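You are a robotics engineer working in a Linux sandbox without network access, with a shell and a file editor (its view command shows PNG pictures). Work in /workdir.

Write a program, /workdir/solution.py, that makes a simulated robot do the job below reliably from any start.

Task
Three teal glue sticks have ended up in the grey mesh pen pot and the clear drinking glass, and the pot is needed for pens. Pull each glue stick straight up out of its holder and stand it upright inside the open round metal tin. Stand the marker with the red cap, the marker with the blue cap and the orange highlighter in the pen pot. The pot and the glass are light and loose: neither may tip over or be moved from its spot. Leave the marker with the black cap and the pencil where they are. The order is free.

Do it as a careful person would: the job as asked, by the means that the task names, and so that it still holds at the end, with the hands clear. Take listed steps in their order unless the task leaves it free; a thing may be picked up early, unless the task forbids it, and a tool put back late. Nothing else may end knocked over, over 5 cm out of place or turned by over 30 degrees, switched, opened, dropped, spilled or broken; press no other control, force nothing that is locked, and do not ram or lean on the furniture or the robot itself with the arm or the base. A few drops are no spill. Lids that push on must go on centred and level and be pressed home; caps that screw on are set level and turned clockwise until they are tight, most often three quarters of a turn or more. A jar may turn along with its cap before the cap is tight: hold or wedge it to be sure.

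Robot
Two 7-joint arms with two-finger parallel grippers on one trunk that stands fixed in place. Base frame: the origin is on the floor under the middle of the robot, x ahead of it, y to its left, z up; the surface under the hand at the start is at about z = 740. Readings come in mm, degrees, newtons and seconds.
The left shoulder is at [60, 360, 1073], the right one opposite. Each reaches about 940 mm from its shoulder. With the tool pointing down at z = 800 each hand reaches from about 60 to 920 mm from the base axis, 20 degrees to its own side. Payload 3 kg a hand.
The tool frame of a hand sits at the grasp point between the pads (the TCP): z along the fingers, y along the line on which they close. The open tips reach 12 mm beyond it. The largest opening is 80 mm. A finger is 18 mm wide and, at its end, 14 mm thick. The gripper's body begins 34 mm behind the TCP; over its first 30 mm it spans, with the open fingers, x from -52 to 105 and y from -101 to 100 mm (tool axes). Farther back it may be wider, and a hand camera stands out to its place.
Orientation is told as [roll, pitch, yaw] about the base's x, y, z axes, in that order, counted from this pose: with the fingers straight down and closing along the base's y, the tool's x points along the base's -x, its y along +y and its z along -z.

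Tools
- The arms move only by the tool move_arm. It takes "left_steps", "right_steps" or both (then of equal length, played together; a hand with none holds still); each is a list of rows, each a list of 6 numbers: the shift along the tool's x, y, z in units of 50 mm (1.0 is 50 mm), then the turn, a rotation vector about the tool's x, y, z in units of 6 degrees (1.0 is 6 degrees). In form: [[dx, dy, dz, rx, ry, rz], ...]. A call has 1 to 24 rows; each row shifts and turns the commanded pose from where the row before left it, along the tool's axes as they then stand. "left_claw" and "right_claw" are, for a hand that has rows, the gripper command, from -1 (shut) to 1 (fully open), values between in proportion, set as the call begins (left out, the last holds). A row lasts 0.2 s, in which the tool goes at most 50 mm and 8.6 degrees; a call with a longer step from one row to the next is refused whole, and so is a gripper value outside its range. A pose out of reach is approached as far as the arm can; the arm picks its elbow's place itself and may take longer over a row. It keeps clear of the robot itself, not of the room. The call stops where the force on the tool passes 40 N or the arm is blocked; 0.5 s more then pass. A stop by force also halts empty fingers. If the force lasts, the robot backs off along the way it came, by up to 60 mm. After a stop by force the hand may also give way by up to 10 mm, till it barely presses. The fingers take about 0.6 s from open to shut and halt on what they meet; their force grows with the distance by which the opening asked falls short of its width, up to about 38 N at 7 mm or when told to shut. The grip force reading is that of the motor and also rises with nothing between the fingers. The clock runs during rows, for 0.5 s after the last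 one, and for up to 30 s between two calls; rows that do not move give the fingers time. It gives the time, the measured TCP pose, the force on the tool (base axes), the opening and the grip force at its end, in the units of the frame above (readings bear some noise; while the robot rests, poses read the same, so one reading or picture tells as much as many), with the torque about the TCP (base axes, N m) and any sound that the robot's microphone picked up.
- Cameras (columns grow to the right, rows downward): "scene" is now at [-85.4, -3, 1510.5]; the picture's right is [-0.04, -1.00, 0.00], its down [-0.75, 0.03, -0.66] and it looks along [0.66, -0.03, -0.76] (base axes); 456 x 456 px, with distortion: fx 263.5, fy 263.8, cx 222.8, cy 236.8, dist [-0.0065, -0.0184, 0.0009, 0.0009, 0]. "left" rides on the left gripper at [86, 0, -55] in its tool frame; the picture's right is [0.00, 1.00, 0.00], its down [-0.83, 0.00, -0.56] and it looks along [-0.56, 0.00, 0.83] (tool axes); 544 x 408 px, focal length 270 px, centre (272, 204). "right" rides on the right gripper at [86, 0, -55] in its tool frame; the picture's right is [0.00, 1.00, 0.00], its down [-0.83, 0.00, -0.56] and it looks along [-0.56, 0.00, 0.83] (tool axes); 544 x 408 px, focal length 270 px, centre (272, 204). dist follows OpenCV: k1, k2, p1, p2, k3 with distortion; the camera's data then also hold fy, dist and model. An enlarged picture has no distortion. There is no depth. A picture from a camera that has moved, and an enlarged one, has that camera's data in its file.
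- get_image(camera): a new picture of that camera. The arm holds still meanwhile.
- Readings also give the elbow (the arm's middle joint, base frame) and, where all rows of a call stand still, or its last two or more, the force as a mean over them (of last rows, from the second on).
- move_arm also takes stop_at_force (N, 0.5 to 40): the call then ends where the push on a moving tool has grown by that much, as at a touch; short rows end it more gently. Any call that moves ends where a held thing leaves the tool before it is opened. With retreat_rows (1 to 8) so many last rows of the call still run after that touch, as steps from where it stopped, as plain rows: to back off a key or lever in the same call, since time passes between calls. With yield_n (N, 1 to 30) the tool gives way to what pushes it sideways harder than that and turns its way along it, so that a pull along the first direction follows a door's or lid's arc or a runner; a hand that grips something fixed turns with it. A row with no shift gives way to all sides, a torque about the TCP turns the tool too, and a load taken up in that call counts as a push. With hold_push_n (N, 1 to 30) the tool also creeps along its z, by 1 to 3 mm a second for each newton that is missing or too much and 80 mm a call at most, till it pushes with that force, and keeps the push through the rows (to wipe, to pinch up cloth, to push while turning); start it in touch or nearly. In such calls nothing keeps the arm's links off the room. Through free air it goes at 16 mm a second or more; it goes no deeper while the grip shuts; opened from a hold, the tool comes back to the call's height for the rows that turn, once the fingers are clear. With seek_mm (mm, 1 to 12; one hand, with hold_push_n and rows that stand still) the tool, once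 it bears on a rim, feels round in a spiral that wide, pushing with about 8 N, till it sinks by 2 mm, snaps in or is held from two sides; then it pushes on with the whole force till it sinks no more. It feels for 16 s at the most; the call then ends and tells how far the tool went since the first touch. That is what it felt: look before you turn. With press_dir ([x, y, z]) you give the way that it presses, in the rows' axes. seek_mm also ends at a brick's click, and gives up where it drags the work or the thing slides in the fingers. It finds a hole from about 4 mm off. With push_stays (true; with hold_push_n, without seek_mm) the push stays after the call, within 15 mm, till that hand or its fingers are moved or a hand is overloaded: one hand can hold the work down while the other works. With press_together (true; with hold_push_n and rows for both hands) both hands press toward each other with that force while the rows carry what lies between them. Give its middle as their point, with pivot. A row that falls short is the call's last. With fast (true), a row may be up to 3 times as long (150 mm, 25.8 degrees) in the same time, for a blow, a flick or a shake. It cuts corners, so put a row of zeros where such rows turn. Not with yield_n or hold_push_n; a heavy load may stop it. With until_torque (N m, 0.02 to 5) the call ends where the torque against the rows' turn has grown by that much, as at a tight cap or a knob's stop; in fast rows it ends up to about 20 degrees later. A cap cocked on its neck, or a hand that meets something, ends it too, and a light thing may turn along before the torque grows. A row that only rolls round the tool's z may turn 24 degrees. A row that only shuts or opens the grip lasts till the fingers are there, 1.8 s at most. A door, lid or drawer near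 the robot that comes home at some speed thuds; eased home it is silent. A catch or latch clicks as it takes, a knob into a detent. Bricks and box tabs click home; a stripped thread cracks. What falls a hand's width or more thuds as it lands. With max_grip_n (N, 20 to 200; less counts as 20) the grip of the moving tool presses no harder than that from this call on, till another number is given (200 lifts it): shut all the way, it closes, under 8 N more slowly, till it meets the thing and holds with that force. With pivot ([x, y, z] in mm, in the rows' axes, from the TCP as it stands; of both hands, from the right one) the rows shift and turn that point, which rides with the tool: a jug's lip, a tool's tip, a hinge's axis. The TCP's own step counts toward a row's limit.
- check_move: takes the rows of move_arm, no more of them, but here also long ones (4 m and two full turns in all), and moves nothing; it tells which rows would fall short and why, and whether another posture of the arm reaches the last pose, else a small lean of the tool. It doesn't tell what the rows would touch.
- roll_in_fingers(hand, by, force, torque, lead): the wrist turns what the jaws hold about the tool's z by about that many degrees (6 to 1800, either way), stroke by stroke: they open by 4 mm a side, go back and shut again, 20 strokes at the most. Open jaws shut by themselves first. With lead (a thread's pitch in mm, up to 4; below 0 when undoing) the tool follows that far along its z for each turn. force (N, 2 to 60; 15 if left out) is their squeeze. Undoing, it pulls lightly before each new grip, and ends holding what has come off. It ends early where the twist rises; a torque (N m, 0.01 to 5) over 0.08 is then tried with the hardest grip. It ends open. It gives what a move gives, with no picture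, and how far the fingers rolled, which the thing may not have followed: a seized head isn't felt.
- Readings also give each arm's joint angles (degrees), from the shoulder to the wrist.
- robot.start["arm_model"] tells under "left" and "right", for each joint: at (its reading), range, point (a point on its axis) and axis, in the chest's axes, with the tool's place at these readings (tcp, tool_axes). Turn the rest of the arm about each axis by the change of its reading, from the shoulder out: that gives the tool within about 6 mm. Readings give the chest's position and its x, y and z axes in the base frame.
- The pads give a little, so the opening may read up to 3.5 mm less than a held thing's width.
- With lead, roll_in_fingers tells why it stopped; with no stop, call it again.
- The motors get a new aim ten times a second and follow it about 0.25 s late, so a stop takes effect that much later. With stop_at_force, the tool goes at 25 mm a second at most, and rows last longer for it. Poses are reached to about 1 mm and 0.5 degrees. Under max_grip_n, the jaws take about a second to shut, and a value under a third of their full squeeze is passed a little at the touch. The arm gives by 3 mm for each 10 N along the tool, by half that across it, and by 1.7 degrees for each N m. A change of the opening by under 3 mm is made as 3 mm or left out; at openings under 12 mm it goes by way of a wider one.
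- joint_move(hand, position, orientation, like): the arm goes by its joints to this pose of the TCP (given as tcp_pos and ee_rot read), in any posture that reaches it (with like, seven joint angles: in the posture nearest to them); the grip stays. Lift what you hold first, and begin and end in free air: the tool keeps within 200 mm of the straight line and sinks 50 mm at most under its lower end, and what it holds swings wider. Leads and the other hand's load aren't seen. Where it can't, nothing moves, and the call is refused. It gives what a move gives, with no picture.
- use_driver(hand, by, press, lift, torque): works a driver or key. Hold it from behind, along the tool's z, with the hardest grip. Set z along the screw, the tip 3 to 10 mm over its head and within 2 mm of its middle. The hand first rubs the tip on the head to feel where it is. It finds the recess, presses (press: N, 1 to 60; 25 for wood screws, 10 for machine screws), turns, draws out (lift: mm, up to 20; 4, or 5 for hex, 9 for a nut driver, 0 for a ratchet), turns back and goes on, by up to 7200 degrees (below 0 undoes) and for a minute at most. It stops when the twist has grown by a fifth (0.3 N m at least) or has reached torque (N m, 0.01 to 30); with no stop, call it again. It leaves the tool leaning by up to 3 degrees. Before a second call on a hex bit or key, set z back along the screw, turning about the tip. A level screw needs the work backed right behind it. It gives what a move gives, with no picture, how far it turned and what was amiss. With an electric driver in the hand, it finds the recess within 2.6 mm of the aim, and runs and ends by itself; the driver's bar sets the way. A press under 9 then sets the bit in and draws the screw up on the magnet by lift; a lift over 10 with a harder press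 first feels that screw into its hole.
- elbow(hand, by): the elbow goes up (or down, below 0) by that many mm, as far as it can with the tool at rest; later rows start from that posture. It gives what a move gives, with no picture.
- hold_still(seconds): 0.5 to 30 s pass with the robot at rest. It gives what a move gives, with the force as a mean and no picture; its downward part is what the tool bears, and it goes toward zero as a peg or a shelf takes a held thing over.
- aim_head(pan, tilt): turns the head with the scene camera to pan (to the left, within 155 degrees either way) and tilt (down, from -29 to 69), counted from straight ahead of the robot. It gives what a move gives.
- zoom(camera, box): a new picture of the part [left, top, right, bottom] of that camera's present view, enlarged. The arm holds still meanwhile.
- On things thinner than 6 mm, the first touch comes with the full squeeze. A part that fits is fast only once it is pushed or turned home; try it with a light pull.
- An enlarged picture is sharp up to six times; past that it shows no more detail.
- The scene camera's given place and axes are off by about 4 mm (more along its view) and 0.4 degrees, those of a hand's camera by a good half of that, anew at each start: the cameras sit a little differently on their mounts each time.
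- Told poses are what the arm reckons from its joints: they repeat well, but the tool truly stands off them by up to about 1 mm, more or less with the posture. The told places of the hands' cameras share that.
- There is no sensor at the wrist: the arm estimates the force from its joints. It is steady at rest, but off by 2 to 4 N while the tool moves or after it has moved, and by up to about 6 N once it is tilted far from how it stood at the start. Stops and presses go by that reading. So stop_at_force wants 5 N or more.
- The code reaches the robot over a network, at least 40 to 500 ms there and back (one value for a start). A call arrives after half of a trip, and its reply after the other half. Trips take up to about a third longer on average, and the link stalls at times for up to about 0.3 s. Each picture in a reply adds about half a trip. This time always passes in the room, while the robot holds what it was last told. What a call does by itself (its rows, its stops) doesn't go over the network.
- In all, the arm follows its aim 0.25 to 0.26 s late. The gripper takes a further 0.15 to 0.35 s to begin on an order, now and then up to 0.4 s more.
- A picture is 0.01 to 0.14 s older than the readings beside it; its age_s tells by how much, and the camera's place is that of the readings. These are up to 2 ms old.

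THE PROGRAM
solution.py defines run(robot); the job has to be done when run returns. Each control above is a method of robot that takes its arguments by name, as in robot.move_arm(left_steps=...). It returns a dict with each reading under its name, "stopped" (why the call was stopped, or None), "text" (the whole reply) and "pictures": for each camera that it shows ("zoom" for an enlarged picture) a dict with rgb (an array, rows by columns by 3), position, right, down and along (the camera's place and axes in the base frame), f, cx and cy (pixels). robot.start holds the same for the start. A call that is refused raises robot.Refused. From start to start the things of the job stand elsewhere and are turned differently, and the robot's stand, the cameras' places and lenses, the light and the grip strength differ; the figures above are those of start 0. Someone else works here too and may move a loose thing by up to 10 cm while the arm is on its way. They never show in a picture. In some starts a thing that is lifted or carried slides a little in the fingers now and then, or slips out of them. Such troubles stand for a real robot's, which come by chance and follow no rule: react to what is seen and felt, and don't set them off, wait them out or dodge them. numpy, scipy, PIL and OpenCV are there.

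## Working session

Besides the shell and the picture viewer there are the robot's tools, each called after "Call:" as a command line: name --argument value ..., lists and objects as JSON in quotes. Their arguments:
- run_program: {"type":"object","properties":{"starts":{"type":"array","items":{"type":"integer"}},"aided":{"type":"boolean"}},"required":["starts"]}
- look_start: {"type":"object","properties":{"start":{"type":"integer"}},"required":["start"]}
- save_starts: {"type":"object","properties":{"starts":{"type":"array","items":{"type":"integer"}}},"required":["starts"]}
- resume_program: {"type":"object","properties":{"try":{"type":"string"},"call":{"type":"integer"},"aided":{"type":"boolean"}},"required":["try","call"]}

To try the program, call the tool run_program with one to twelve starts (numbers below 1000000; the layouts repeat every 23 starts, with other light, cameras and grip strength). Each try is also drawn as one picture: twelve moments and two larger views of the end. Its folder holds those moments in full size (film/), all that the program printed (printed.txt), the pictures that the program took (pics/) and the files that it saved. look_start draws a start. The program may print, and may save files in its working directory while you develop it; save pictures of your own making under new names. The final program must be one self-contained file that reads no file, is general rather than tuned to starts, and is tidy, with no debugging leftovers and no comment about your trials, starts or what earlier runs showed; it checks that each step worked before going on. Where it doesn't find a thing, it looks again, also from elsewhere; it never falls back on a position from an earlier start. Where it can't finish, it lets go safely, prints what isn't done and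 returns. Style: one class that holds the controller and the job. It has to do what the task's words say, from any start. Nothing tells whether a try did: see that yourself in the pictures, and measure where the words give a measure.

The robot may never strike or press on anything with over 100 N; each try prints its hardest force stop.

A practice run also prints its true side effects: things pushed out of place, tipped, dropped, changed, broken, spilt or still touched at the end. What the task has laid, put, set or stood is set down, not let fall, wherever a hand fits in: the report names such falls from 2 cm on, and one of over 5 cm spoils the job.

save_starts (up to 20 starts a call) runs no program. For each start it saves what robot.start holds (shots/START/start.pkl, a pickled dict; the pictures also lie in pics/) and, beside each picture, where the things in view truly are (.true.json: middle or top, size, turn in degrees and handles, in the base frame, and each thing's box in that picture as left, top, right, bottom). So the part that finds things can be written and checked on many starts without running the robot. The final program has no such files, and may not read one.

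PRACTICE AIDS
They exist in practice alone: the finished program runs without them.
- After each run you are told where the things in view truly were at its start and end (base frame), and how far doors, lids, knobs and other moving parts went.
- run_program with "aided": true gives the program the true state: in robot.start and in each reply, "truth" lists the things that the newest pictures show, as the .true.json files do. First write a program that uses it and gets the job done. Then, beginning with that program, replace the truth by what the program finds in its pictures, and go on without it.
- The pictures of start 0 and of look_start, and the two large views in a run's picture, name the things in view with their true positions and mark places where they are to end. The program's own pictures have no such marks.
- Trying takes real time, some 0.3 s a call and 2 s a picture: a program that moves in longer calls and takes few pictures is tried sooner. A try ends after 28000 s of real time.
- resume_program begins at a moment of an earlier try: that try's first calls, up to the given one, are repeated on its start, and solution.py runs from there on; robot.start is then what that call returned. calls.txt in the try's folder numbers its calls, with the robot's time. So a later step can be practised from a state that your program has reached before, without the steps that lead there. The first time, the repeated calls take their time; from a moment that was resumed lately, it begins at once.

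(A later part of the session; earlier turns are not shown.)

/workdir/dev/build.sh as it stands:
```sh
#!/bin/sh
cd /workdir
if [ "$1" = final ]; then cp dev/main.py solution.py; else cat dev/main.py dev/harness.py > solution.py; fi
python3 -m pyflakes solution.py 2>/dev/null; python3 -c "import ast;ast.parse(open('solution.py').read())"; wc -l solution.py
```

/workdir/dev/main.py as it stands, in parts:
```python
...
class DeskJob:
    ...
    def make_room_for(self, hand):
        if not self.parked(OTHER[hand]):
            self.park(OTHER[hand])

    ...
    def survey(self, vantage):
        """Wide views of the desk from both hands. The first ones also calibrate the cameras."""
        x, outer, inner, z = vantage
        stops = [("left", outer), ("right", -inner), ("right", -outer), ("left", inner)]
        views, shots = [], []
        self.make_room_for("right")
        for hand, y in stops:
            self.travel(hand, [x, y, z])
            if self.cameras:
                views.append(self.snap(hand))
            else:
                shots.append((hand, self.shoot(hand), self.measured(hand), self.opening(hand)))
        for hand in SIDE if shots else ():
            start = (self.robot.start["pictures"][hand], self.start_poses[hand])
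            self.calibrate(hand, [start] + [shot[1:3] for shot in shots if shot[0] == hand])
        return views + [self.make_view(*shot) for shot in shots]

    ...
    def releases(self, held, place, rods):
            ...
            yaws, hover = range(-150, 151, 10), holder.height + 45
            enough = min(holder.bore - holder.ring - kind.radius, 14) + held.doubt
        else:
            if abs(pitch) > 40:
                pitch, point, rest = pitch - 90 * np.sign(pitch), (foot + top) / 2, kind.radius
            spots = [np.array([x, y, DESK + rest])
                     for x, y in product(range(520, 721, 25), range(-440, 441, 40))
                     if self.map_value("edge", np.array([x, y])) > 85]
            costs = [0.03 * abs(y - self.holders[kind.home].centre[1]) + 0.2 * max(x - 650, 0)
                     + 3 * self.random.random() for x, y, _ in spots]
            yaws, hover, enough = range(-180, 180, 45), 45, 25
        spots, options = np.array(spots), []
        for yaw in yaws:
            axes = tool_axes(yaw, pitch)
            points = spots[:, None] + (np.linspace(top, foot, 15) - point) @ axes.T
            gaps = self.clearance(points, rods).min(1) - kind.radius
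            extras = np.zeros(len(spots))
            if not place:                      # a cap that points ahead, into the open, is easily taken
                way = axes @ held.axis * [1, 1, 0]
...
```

```bash
cd /workdir/runs; awk '/FETCH high/{f=1} f' 018_start36/log.txt | cut -c1-210 | grep -v "^     \(glass\|tin\|pot\) \|inspect\|? tin\|? pot" | head -120
```

```text
#186 t338 FETCH high[680.0, 348.0, 748.0] el0 az15 q0.74 e[1.1, -0.8, 0.3] t0/14
     refit high[679.0, 348.0, 748.0] el0 az14 q0.86 e[-0.2, -1.1, 0.3] t0/14
     plan ('left', [728.2, 360.6, 755.5], 'yaw 14 pitch 22 open 40.6 gap 12.0 cost 2.0', (1, 22), None, '') 0.0s
#194 t351    lowered off [0.5, 0.4, 0.3] q [-11, 60, 13, 70, -7, 72, 16]
#196 t353 DELIVER w 15.9
     plan ('left', [676.3, 74.4, 856.6], 'yaw -70 pitch -68 open 23.6 gap 6.8 cost 0.8', '', '', 'pot') 0.1s
      #198 t358 left [695.6, 177.6, 830.2] F [-0.8, -0.3, 1.2] stopped in row 17 (left hand): the held thing left the tool; 
Looking again: the highlighter left the fingers.
#201 t363 SURVEY
       ? None glue[910.0, -144.0, 752.0] el0 az-71 q0.36
       ? None high[668.0, 225.0, 748.0] el0 az-42 q0.76 e[1.2, -1.4, 0.3] t0/-42
     plan ('left', [672.7, 220.6, 755.9], 'yaw -42 pitch 30 open 40.6 gap 11.0 cost 14.8', None, None, '') 0.0s
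#225 t413 FETCH high[668.0, 225.0, 748.0] el0 az-42 q0.76 e[1.2, -1.4, 0.3] t0/-42
     refit high[668.0, 226.0, 748.0] el0 az-42 q0.89 e[1.2, -0.1, 0.3] t0/-42
     plan ('left', [672.6, 221.9, 755.9], 'yaw -42 pitch 30 open 40.6 gap 12.0 cost 0.9', None, None, '') 0.0s
#233 t424    lowered off [0.3, 0.3, 0.3] q [3, 58, 19, 77, -29, 78, -11]
#235 t427 DELIVER w 15.1
     plan None 0.0s
     plan ('left', [601.0, 240.0, 756.2], 'yaw 0 pitch 30 open 23.6 gap 27.4 cost 0.9', '', '', None) 0.0s
     held high[595.0, 240.0, 793.0] el0 az-0 e[-0.1, -0.1, -0.8] t1/0 fit [0.1, -0.3, 0.3, 0.0, 3.9] q1.75 moved 0.5 -> high[595.0, 240.0, 793.0] el0 az-0 e[-0.4, 0.0, -0.6] t1/0
     plan None 0.0s
     plan ('left', [651.2, 240.0, 755.9], 'yaw -0 pitch 30 open 23.6 gap 27.2 cost 0.7', '', '', None) 0.0s
      #247 t448 left [651.1, 239.7, 756.0] F [-0.8, -0.3, 2.2] stopped in row 7 (left hand): the force on the tool changed  
#247 t448    lowered off [-0.1, -0.3, 0.1] q [-6, 55, 21, 83, -12, 74, 17]
Looking again: the highlighter was put on the desk for a better grip.
#250 t454 SURVEY
     weak glass [682.0, -301.1] 0.36
       ? None high[646.0, 240.0, 748.0] el0 az0 q0.73 e[1.2, -0.3, -0.7] t0/0
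     plan ('left', [697.2, 239.7, 755.5], 'yaw 0 pitch 22 open 40.6 gap 12.0 cost 2.7', (1, 22), None, '') 0.0s
#275 t504 FETCH high[646.0, 240.0, 748.0] el0 az0 q0.73 e[1.2, -0.3, -0.7] t0/0
     refit high[646.0, 240.0, 748.0] el0 az0 q0.00
Looking again: the highlighter is not where it was.
#278 t510 SURVEY
       ? None high[666.0, 172.0, 748.0] el0 az-4 q0.77 e[1.7, -0.4, 0.3] t162/-4
     plan ('right', [614.8, 175.4, 755.9], 'yaw 176 pitch 30 open 40.6 gap 12.0 cost 16.9', (-1, 30), None, '') 0.0s
#301 t552 FETCH high[666.0, 172.0, 748.0] el0 az-4 q0.77 e[1.7, -0.4, 0.3] t162/-4
     refit high[663.0, 172.0, 748.0] el0 az-4 q0.92 e[-1.0, 0.4, 0.3] t162/-4
     plan ('right', [612.1, 176.4, 755.9], 'yaw 176 pitch 30 open 40.6 gap 12.0 cost 2.7', (-1, 30), None, '') 0.0s
#311 t572    lowered off [0.6, -0.4, 0.5] q [40, 60, 9, 77, -58, 35, -87]
      #313 t574 right [612.8, 176.0, 790.3] F [-2.3, -0.5, -3.9] stopped in row 4 (right hand): the held thing left the tool; 
Looking again: the highlighter left the fingers.
#315 t579 SURVEY
       ? None high[665.0, 171.0, 748.0] el0 az-4 q0.81 e[1.5, -1.0, 0.3] t162/-4
     plan ('right', [613.6, 174.2, 755.5], 'yaw 176 pitch 22 open 40.6 gap 12.0 cost 17.6', (-1, 22), None, '') 0.0s
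#338 t625 FETCH high[665.0, 171.0, 748.0] el0 az-4 q0.81 e[1.5, -1.0, 0.3] t162/-4
     refit high[663.0, 172.0, 748.0] el0 az-4 q0.92 e[-0.5, 0.2, 0.3] t162/-4
     plan ('right', [611.6, 175.4, 755.5], 'yaw 176 pitch 22 open 40.6 gap 12.0 cost 3.3', (-1, 22), None, '') 0.0s
#347 t643    lowered off [-0.0, 0.1, -0.3] q [36, 61, 13, 75, -48, 38, -98]
#349 t646 DELIVER w 15.1
     plan None 0.0s
     plan ('right', [594.0, 240.0, 755.2], 'yaw 180 pitch 22 open 23.6 gap 34.6 cost 2.2', '', '', None) 0.0s
     held high[645.0, 240.0, 793.0] el-0 az-0 e[-0.3, 0.0, -0.2] t161/0 fit [0.0, -0.1, 0.4, -0.0, -0.0] q1.81 moved 0.5 -> high[645.0, 240.0, 792.0] el-0 az-0 e[-0.4, 0.0, -0.6] t161/0
     plan None 0.0s
     plan ('right', [544.0, 240.0, 755.7], 'yaw 180 pitch 22 open 23.6 gap 35.1 cost 2.0', '', '', None) 0.0s
      #362 t664 right [544.4, 240.1, 755.1] F [-3.6, 0.8, -0.7] stopped in row 9 (right hand): the force on the tool changed 
#362 t664    lowered off [0.4, 0.1, -0.6] q [43, 62, 14, 73, -48, 40, -95]
Looking again: the highlighter was put on the desk for a better grip.
#365 t671 SURVEY
Looking again: the left hand fell short: out of reach.
#366 t673 SURVEY
      #368 joint_move left [-13, -26, 12, 143, 6, 63, -40] -> [-13, -24, 8, 138, 4, 65, -7]
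Looking again: the left hand fell short: out of reach.
#369 t677 SURVEY
       ? None glue[910.0, -144.0, 752.0] el0 az-71 q0.35
       ? None high[597.0, 238.0, 748.0] el0 az-0 q0.86 e[0.7, -1.7, 0.3] t162/0
     plan ('left', [649.7, 238.2, 755.9], 'yaw -0 pitch 30 open 40.6 gap 12.0 cost 3.9', (1, 30), None, '') 0.0s
#393 t727 FETCH high[597.0, 238.0, 748.0] el0 az-0 q0.86 e[0.7, -1.7, 0.3] t162/0
     refit high[596.0, 239.0, 748.0] el0 az0 q0.88 e[0.1, -0.6, 0.3] t162/0
     plan ('left', [647.1, 239.5, 755.9], 'yaw 0 pitch 30 open 40.6 gap 12.0 cost 1.0', (1, 30), None, '') 0.0s
#403 t740    lowered off [-0.1, 0.3, 0.2] q [1, 53, 12, 84, -4, 73, 13]
#405 t743 DELIVER w 16.2
     plan ('left', [676.0, 75.6, 855.8], 'yaw -70 pitch -60 open 23.6 gap 5.8 cost 1.8', '', '', 'pot') 0.1s
     held high[678.0, 69.0, 948.0] el90 az110 e[0.5, -1.0, 0.2] t89/91 fit [0.1, -0.0, -0.6, 1.5, 2.6] q2.11 moved 0.5 -> high[679.0, 68.0, 948.0] el90 az110 e[0.5, -1.6, 0.1] t89/91
     plan ('left', [675.9, 76.0, 855.9], 'yaw -70 pitch -60 open 23.6 gap 5.9 cost 1.7', '', '', 'pot') 0.0s
      #415 t761 left [675.9, 76.4, 919.5] F [-1.0, 1.0, 3.1] stopped in row 5 (left hand): the held thing left the tool;  
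Looking again: the highlighter left the fingers.
      #419 joint_move right [38, -39, -47, 145, -2, 54, -70] -> [-14, -24, 8, 138, 4, 65, -7]
#419 t772 SURVEY
     weak glass [681.9, -301.0] 0.36
     plan ('left', [674.6, 70.8, 856.0], 'yaw -30 pitch 0 open 26.6 gap 5.0 cost 8.5', ('top', 0), None, '') 0.0s
#442 t819 FETCH high[678.0, 69.0, 805.0] el90 az0 q0.64 e[0.4, -0.4, 0.0] t90/97
     refit high[679.0, 67.0, 805.0] el90 az0 q0.46 e[1.1, -1.6, 0.0] t90/97
     plan ('left', [675.3, 69.6, 856.0], 'yaw -30 pitch 0 open 26.6 gap 5.0 cost 6.6', ('top', 0), None, '') 0.0s
#451 t832    lowered off [0.1, 0.2, -0.4] q [2, 42, 27, 96, -24, 48, 9]
      #453 t835 left [675.1, 69.9, 951.3] F [1.8, 0.5, 1.3] stopped in row 7 (left hand): the held thing left the tool;  
Looking again: the highlighter left the fingers.
#455 t837 SURVEY
     weak glass [681.4, -300.5] 0.41
       ? None glue[908.0, -143.0, 752.0] el0 az-73 q0.35
       ? None high[856.0, -458.0, 748.0] el0 az-29 q0.36
     plan ('left', [679.0, 68.2, 856.0], 'yaw -60 pitch 0 open 26.6 gap 5.0 cost 7.9', ('top', 0), None, '') 0.0s
#480 t891 FETCH high[679.0, 68.0, 805.0] el90 az0 q0.65 e[0.0, 0.2, 0.0] t90/105
     refit high[680.0, 66.0, 805.0] el90 az0 q0.49 e[0.9, -1.6, 0.0] t90/105
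     plan ('left', [678.8, 68.3, 856.0], 'yaw -60 pitch 0 open 26.6 gap 5.0 cost 6.2', ('top', 0), None, '') 0.0s
#489 t905    lowered off [-0.1, -0.3, 0.5] q [0, 43, 30, 94, -26, 50, -20]
#491 t909 DELIVER w 16.5
     plan ('left', [677.2, 69.7, 856.6], 'yaw -40 pitch 0 open 23.6 gap 6.6 cost 0.9', '', '', 'pot') 0.0s
     held high[678.0, 68.0, 948.0] el90 az95 e[1.4, -1.1, 0.1] t90/121 fit [-0.3, 0.9, 2.5, 0.0, 1.6] q2.05 moved 2.4 -> high[677.0, 69.0, 949.0] el90 az110 e[-0.3, 0.2, 0.9] t90/121
     plan ('left', [679.0, 68.2, 855.9], 'yaw -40 pitch 0 open 23.6 gap 5.9 cost 1.6', '', '', 'pot') 0.0s
      #504 t930 left [678.7, 68.2, 856.7] F [-0.4, -0.5, 2.0] stopped in row 8 (left hand): the force on the tool changed  
#504 t930    lowered off [-0.3, -0.0, 0.8] q [2, 42, 28, 94, -24, 50, -1]
#511 t942 SURVEY
       ? None glue[910.0, -144.0, 752.0] el0 az-72 q0.35
Done.
#534 t993 END lowest elbow [353.9, 494.0, 1117.0]
```

View /workdir/runs/018_start36/film.png

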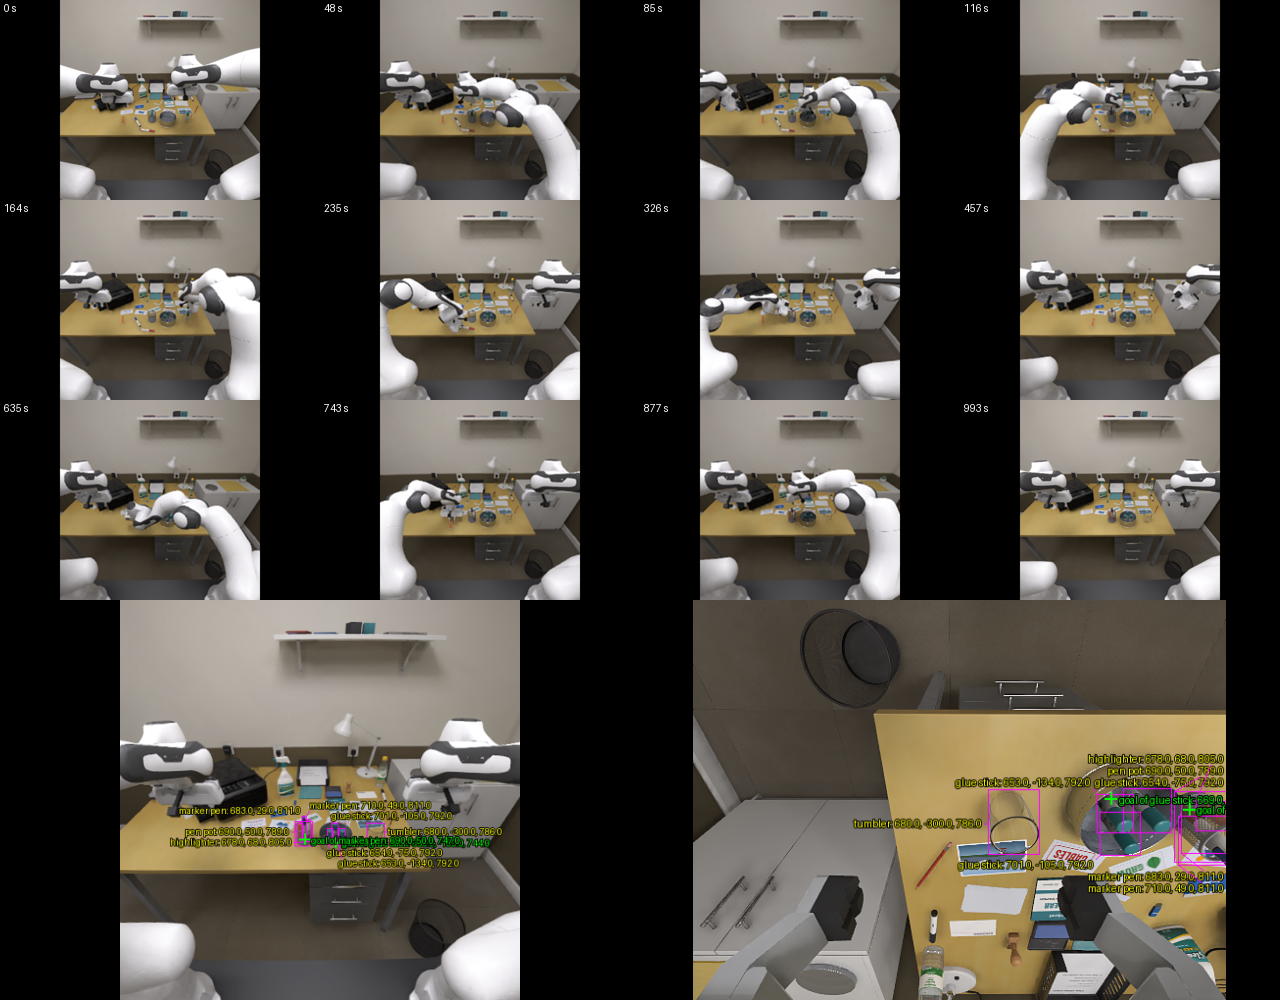

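```bash
cd /workdir/runs; for d in 01[1-8]_start*; do echo "$d: $(grep -h 'left the fingers\|slipped' $d/log.txt | sed 's/Looking again: the //; s/ left the fingers.//' | tr '\n' ',')"; done 2>/dev/null; grep -h -B3 "held thing left" 017*/log.txt 018*/log.txt | grep "DELIVER\|held thing\|lowered" | cut -c1-110 | head -70
```

```text
011_start1: 
011_start10: 
011_start15: 
011_start18: 
011_start2: 
011_start21: 
011_start4: 
011_start7: 
012_start18: 
013_start18: 
014_start0: 
015_start1: 
015_start10: glue stick,
015_start15: 
015_start18: glue stick,
015_start2: 
015_start21: 
016_start4: 
017_start11: red marker,highlighter,highlighter,
017_start12: red marker,red marker,blue marker,blue marker,blue marker,
017_start13: red marker,
017_start14: 
017_start16: 
017_start17: glue stick,glue stick,glue stick,blue marker,
017_start20: 
017_start22: red marker,blue marker,highlighter,highlighter,
017_start3: glue stick,
017_start5: blue marker,blue marker,blue marker,
017_start6: 
017_start8: highlighter,
018_start31: 
018_start35: glue stick,
018_start36: highlighter,highlighter,highlighter,highlighter,
#138 t213    lowered off [0.5, -0.2, 0.5] q [-6, 46, 12, 99, 8, 62, 28]
      #140 t217 left [619.6, 264.6, 873.4] F [0.0, -0.9, -2.3] stopped in row 8 (left hand): the held thing le
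#268 t428    lowered off [-0.5, -0.3, -0.4] q [4, 51, -3, 89, -22, 63, -34]
      #270 t432 left [678.7, 409.8, 925.5] F [-0.8, -1.4, 0.0] stopped in row 11 (left hand): the held thing l
#303 t481    lowered off [0.2, 0.3, 0.2] q [4, 50, -4, 91, -21, 62, -35]
#305 t486 DELIVER w 15.9
      #306 t489 left [635.6, 261.0, 1011.2] F [0.9, -1.0, -1.2] stopped in row 11 (left hand): the held thing 
#134 t210    lowered off [0.4, -0.1, -0.1] q [0, 34, 19, 128, 72, 17, 48]
      #136 t213 left [557.0, 181.9, 849.5] F [0.3, 0.3, 0.2] stopped in row 7 (left hand): the held thing left
#170 t266    lowered off [0.2, -0.1, -0.9] q [-1, 34, 20, 129, 74, 16, 46]
      #172 t268 left [551.8, 183.2, 814.0] F [1.3, -0.3, -0.8] stopped in row 4 (left hand): the held thing le
#270 t433    lowered off [-0.2, 0.2, -0.2] q [-22, 56, 40, 100, -50, 44, -165]
      #272 t436 left [682.2, 193.6, 814.8] F [-0.8, -0.4, -0.7] stopped in row 5 (left hand): the held thing l
#310 t498    lowered off [0.0, 0.5, 0.1] q [3, 45, 12, 103, -15, 34, -182]
      #312 t501 left [679.0, 194.1, 822.5] F [0.0, -0.2, 0.2] stopped in row 5 (left hand): the held thing lef
#400 t655    lowered off [0.3, -0.5, 0.6] q [14, 62, -12, 67, 14, 74, 0]
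#402 t660 DELIVER w 19.4
      #403 t663 left [652.5, 115.0, 1016.8] F [1.2, 0.8, 1.0] stopped in row 9 (left hand): the held thing lef
      #773 t1260 left [695.3, 239.6, 969.2] F [0.0, 1.7, 1.4] stopped in row 3 (left hand): the held thing lef
#146 t292 DELIVER w 16.2
      #150 t300 left [667.5, 97.2, 987.0] F [1.4, 1.9, -1.7] stopped in row 3 (left hand): the held thing left
#32 t43    lowered off [-0.0, -0.3, -0.3] q [18, 43, 10, 92, -9, 46, 32]
      #34 t46 right [680.5, -50.8, 913.8] F [-0.8, 0.6, 0.3] stopped in row 6 (right hand): the held thing lef
#66 t89    lowered off [0.1, 0.2, 0.1] q [17, 43, 10, 92, -10, 46, 17]
      #68 t91 right [682.2, -54.7, 891.6] F [-0.8, -0.8, -0.2] stopped in row 4 (right hand): the held thing l
#169 t236    lowered off [0.6, 0.2, -0.4] q [-1, 32, -3, 111, 3, 38, -5]
      #171 t239 right [677.1, -399.8, 895.5] F [0.1, -0.7, -1.1] stopped in row 5 (right hand): the held thing
#340 t505    lowered off [0.4, 0.3, -0.1] q [22, 43, -15, 110, -45, 27, -64]
      #342 t511 left [682.0, 305.1, 1008.1] F [0.8, -0.6, 0.0] stopped in row 17 (left hand): the held thing l
      #142 t200 right [479.2, -388.9, 1100.2] F [0.0, -3.3, -1.1] stopped in row 15 (left hand): the held thin
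Looking again: the right hand fell short: stopped in row 15 (left hand): the held thing left the tool; the com
#178 t258 DELIVER w 16.0
      #182 t265 left [710.4, -22.1, 986.2] F [0.4, 0.5, -1.0] stopped in row 10 (left hand): the held thing le
#250 t373    lowered off [-0.6, -0.3, 0.0] q [26, 68, -10, 55, 2, 78, -20]
      #252 t376 left [726.0, 139.1, 813.6] F [0.4, -0.1, -1.9] stopped in row 4 (left hand): the held thing le
#346 t524    lowered off [-0.2, -0.1, 0.3] q [25, 61, -21, 71, 13, 80, -17]
      #348 t527 left [686.4, 259.2, 833.5] F [0.6, 0.8, -2.3] stopped in row 5 (left hand): the held thing lef
#386 t580    lowered off [0.2, -0.3, -0.1] q [26, 62, -21, 71, 12, 80, -19]
#388 t585 DELIVER w 16.0
      #389 t587 left [698.2, 100.0, 1011.6] F [0.4, -0.1, -0.6] stopped in row 7 (left hand): the held thing l
#36 t56    lowered off [0.2, 0.3, 0.1] q [22, 40, 11, 98, -10, 44, 38]
      #38 t59 right [629.6, -0.3, 927.4] F [-1.6, -1.7, 0.0] stopped in row 6 (right hand): the held thing lef
#281 t504    lowered off [0.2, 0.4, -0.2] q [-23, 44, 13, 106, 31, 42, 52]
      #283 t508 left [663.0, 415.4, 925.2] F [-0.9, -0.9, -0.3] stopped in row 12 (left hand): the held thing 
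      #478 t900 left [677.6, 105.0, 1015.2] F [-1.6, 0.2, 1.1] stopped in row 10 (left hand): the held thing l
      #582 t1101 left [676.5, 105.4, 1016.0] F [1.1, -1.2, 2.2] stopped in row 10 (left hand): the held thing 
#177 t348    lowered off [-0.1, -0.2, -0.4] q [32, 54, 31, 95, -78, 51, -59]
      #179 t353 right [457.3, 192.9, 955.8] F [0.7, -0.4, -0.7] stopped in row 13 (right hand): the held thing
#68 t154    lowered off [0.0, 0.2, -0.2] q [24, 45, 2, 86, -2, 48, 27]
      #70 t157 left [700.0, 50.2, 938.6] F [1.2, 0.1, -0.8] stopped in row 7 (left hand): the held thing left 
#194 t351    lowered off [0.5, 0.4, 0.3] q [-11, 60, 13, 70, -7, 72, 16]
#196 t353 DELIVER w 15.9
      #198 t358 left [695.6, 177.6, 830.2] F [-0.8, -0.3, 1.2] stopped in row 17 (left hand): the held thing l
#311 t572    lowered off [0.6, -0.4, 0.5] q [40, 60, 9, 77, -58, 35, -87]
      #313 t574 right [612.8, 176.0, 790.3] F [-2.3, -0.5, -3.9] stopped in row 4 (right hand): the held thing
      #415 t761 left [675.9, 76.4, 919.5] F [-1.0, 1.0, 3.1] stopped in row 5 (left hand): the held thing left
#451 t832    lowered off [0.1, 0.2, -0.4] q [2, 42, 27, 96, -24, 48, 9]
      #453 t835 left [675.1, 69.9, 951.3] F [1.8, 0.5, 1.3] stopped in row 7 (left hand): the held thing left 
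```

```bash
cd /workdir/dev; python3 - <<'E'
s=open('main.py').read()
old="""            costs = [0.03 * abs(y - self.holders[kind.home].centre[1]) + 0.2 * max(x - 650, 0)
                     + 3 * self.random.random() for x, y, _ in spots]
"""
new="""            failed = self.failures.count(held.name)     # each failed try makes the choice more random
            whims = np.random.default_rng(failed).uniform(0, 2 * failed, len(spots))
            costs = [0.03 * abs(y - self.holders[kind.home].centre[1]) + 0.2 * max(x - 650, 0) + whim
                     for (x, y, _), whim in zip(spots, whims)]
"""
assert old in s
s=s.replace(old,new)
old='''        self.make_room_for("right")
        for hand, y in stops:'''
new='''        self.make_room_for("left")
        for hand, y in stops:'''
assert old in s
s=s.replace(old,new)
open('main.py','w').write(s)
E
./build.sh; cp main.py main_019.py; cut -c1-200 ../runs/018_start35/log.txt | head -90
```

```text
1437 solution.py
#0 t0 SURVEY
     weak glass [680.5, -300.3] 0.29
       ? None red [568.0, 136.0, 749.0] el0 az-78 q0.71 e[0.9, 0.9, -0.3] t0/-78
       ? None blue[695.0, 187.0, 749.0] el0 az151 q0.64 e[1.2, -2.0, -0.3] t0/151
       ? None high[536.0, 313.0, 748.0] el0 az-77 q0.84 e[-1.5, -0.9, 0.3] t0/-77
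#9 t13 inspect right glass (-55, 55)
     glass [680.2, -299.7] q0.68 d0.6 e [0.2, 0.3]
       ? glass glue[680.0, -300.0, 800.0] el90 az0 q0.70 e[0.3, 0.2, 0.5] t0/-90
#14 t30 inspect right tin (-55, 55)
     tin [591.1, -125.9] q0.59 d1.5 e [1.1, -0.9]
#18 t39 inspect right pot (-55, 55)
     pot [690.5, 50.3] q0.67 d0.7 e [0.5, 0.3]
       ? pot glue[705.0, 50.0, 792.0] el90 az0 q0.71 e[0.3, -0.2, 0.5] t0/-90
       ? pot glue[676.0, 50.0, 792.0] el90 az0 q0.71 e[0.6, -0.3, 0.5] t0/-90
     plan ('left', [680.0, 49.7, 834.0], 'yaw -0 pitch 0 open 29.0 gap 1.7 cost 11.1', ('top', 0), None, '') 0.0s
#24 t60 FETCH glue[676.0, 50.0, 792.0] el90 az0 q0.71 e[0.6, -0.3, 0.5] t0/-90
     pot [689.4, 49.7] q0.75 d1.2 e [-0.6, -0.3]
     refit glue[675.0, 49.0, 792.0] el90 az0 q0.70 e[0.3, -0.8, 0.5] t0/-90
     plan ('left', [679.7, 49.2, 834.0], 'yaw 0 pitch 0 open 29.0 gap 2.1 cost 9.8', ('top', 0), None, '') 0.0s
#34 t79    lowered off [0.1, 0.2, -0.2] q [23, 42, 5, 92, -4, 46, 29]
#36 t83 DELIVER w 24.5
     plan ('left', [627.5, -128.7, 833.9], 'yaw -40 pitch 0 open 31.6 gap 17.9 cost 1.0', '', '', 'tin') 0.0s
     held glue[624.0, -126.0, 907.0] el90 az24 e[-0.1, -0.7, 0.0] t0/-130 fit [-0.1, 0.1, 0.9, -0.3, 0.9] q1.74 moved 0.9 -> glue[623.0, -125.0, 907.0] el90 az64 e[-0.6, -0.2, 0.0] t0/-130
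     plan ('left', [628.1, -129.3, 833.8], 'yaw -40 pitch 0 open 31.6 gap 17.4 cost 1.0', '', '', 'tin') 0.0s
      #46 t106 left [628.3, -129.2, 833.9] F [1.1, -0.3, -0.7] stopped in row 9 (left hand): the force on the tool changed  
#46 t106    lowered off [0.2, 0.1, 0.1] q [32, 54, 12, 72, -12, 55, 6]
#48 t111 inspect right tin (-55, 55)
     tin [591.2, -125.9] q0.60 d0.1 e [1.2, -0.9]
       ? tin glue[625.0, -126.0, 792.0] el90 az0 q0.45 e[0.3, 0.4, 0.5] t0/-130
     plan ('left', [699.9, 49.2, 834.0], 'yaw -0 pitch 0 open 29.0 gap 1.8 cost 10.7', ('top', 0), None, '') 0.0s
#55 t131 FETCH glue[704.0, 49.0, 792.0] el90 az0 q0.71 e[-0.7, -0.8, 0.5] t0/-90
     pot [690.2, 49.3] q0.70 d0.9 e [0.2, -0.7]
     refit glue[705.0, 50.0, 792.0] el90 az0 q0.92 e[-0.3, -0.5, 0.5] t0/-90
     plan ('left', [700.3, 49.5, 834.0], 'yaw 0 pitch 0 open 29.0 gap 2.1 cost 9.8', ('top', 0), None, '') 0.0s
#68 t154    lowered off [0.0, 0.2, -0.2] q [24, 45, 2, 86, -2, 48, 27]
      #70 t157 left [700.0, 50.2, 938.6] F [1.2, 0.1, -0.8] stopped in row 7 (left hand): the held thing left the tool;  
Looking again: the glue stick left the fingers.
#72 t160 SURVEY
       ? None glue[907.0, -143.0, 752.0] el0 az-73 q0.35
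       ? None red [568.0, 135.0, 749.0] el0 az-78 q0.69 e[1.3, -0.1, -0.3] t0/-78
       ? None blue[695.0, 187.0, 749.0] el0 az151 q0.70 e[0.9, -1.9, -0.3] t0/151
       ? None high[537.0, 313.0, 748.0] el0 az-77 q0.86 e[-1.1, -1.1, 0.3] t0/-77
#81 t177 inspect right glass (-55, 55)
     glass [680.5, -299.7] q0.65 d0.9 e [0.5, 0.3]
       ? glass glue[681.0, -300.0, 800.0] el90 az0 q0.71 e[0.5, 0.3, 0.5] t0/-90
#86 t193 inspect right tin (-55, 55)
     tin [591.1, -125.9] q0.60 d1.1 e [1.1, -0.9]
       ? tin glue[625.0, -126.0, 792.0] el90 az0 q0.47 e[0.3, 0.5, 0.5] t0/-130
#90 t203 inspect right pot (-55, 55)
     pot [690.7, 50.1] q0.65 d1.0 e [0.7, 0.1]
       ? pot glue[708.0, 37.0, 792.0] el90 az0 q0.84 e[0.6, 0.0, 0.5] t0/-83
      #96 joint_move right [36, -29, -36, 138, -18, 68, 11] -> [-14, -23, 9, 138, 4, 65, -8]
     plan ('left', [707.6, 37.0, 850.5], 'yaw -30 pitch 0 open 29.0 gap 0.5 cost 17.6', ('top', 0), None, '') 0.0s
#97 t225 FETCH glue[708.0, 37.0, 792.0] el90 az0 q0.84 e[0.6, 0.0, 0.5] t0/-83
     pot [689.9, 48.7] q0.73 d1.7 e [-0.1, -1.3]
     refit glue[707.0, 37.0, 792.0] el90 az0 q0.88 e[-0.3, -0.5, 0.5] t0/-83
     plan ('left', [706.7, 36.5, 850.5], 'yaw -30 pitch 0 open 29.0 gap 0.5 cost 17.1', ('top', 0), None, '') 0.0s
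#108 t244    lowered off [0.2, 0.4, -0.1] q [25, 46, 2, 83, -2, 51, -3]
#110 t248 DELIVER w 23.5
     plan ('left', [574.6, -97.3, 850.5], 'yaw -40 pitch -0 open 31.6 gap 30.7 cost 0.6', '', '', 'tin') 0.0s
     held glue[575.0, -97.0, 908.0] el90 az-130 e[-0.1, 0.1, -0.1] t0/-93 fit [-0.0, -1.0, -0.0, -0.5, 1.4] q2.13 moved 1.0 -> glue[575.0, -97.0, 907.0] el90 az-132 e[-0.2, -0.0, -1.2] t0/-93
     plan ('left', [574.6, -97.3, 851.5], 'yaw -40 pitch -0 open 31.6 gap 30.7 cost 0.6', '', '', 'tin') 0.0s
      #119 t270 left [575.8, -97.9, 850.6] F [1.0, 0.3, 0.1] stopped in row 10 (left hand): the force on the tool changed 
#119 t270    lowered off [1.2, -0.6, -0.9] q [37, 40, 5, 94, -5, 46, 5]
#121 t274 inspect right tin (-55, 55)
     tin [591.0, -125.9] q0.62 d0.1 e [1.0, -0.9]
       ? tin glue[625.0, -126.0, 792.0] el90 az0 q0.47 e[0.3, 0.5, 0.5] t0/-130
       ? tin glue[575.0, -96.0, 792.0] el90 az0 q0.42 e[-0.1, -0.0, 0.5] t0/-93
     plan ('right', [680.4, -299.5, 844.8], 'yaw 105 pitch -12 open 34.6 gap 3.7 cost 10.1', ('top', -1), None, '') 0.0s
#127 t286 FETCH glue[681.0, -300.0, 800.0] el90 az0 q0.71 e[0.5, 0.3, 0.5] t0/-90
     glass [680.2, -301.7] q0.54 d2.0 e [0.2, -1.7]
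     refit glue[680.0, -300.0, 800.0] el90 az0 q0.65 e[-0.1, 0.1, 0.5] t0/-90
     plan ('right', [680.4, -301.7, 844.3], 'yaw 105 pitch -12 open 34.6 gap 3.4 cost 9.2', ('top', -1), None, '') 0.0s
#137 t310    lowered off [0.3, 0.0, 0.1] q [-23, 36, 28, 109, -7, 42, -100]
#139 t314 DELIVER w 24.2
     plan ('right', [576.0, -153.3, 836.4], 'yaw 220 pitch -12 open 31.6 gap 14.3 cost 1.3', '', '', 'tin') 0.0s
     held glue[575.0, -154.0, 906.0] el90 az167 e[-0.4, -0.3, -0.1] t1/25 fit [-0.1, -0.2, 0.7, 1.0, -0.0] q1.89 moved 0.7 -> glue[575.0, -154.0, 906.0] el90 az161 e[0.2, 0.1, -0.3] t1/25
     plan ('right', [575.5, -153.7, 836.6], 'yaw 220 pitch -12 open 31.6 gap 15.0 cost 1.3', '', '', 'tin') 0.0s
      #154 t345 right [575.5, -153.6, 836.6] F [-3.8, -1.7, -0.2] stopped in row 6 (right hand): the force on the tool changed 
#154 t345    lowered off [0.0, 0.1, -0.0] q [-16, 34, 40, 116, -32, 53, -176]
#156 t349 inspect right tin (-55, 55)
     tin [590.8, -125.8] q0.62 d0.3 e [0.8, -0.8]
       ? tin glue[625.0, -125.0, 792.0] el90 az0 q0.47 e[0.2, 0.5, 0.5] t0/-130
       ? tin glue[575.0, -155.0, 792.0] el90 az0 q0.44 e[-0.1, -0.1, 0.5] t0/25
       ? tin glue[575.0, -96.0, 792.0] el90 az0 q0.40 e[-0.4, 0.0, 0.5] t0/-93
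      #162 joint_move left [32, -31, -42, 141, 9, 62, -91] -> [-13, -24, 8, 139, 4, 65, -7]
     plan ('left', [557.9, 182.3, 755.9], 'yaw 102 pitch 30 open 41.4 gap 12.0 cost 3.7', (-1, 30), None, '') 0.0s
#164 t371 FETCH red [568.0, 135.0, 749.0] el0 az-78 q0.69 e[1.3, -0.1, -0.3] t0/-78
     refit red [568.0, 135.0, 749.0] el0 az-78 q0.78 e[1.1, -0.2, -0.3] t0/-78
     plan ('left', [557.8, 182.2, 755.9], 'yaw 102 pitch 30 open 41.4 gap 12.0 cost 2.9', (-1, 30), None, '') 0.0s
```

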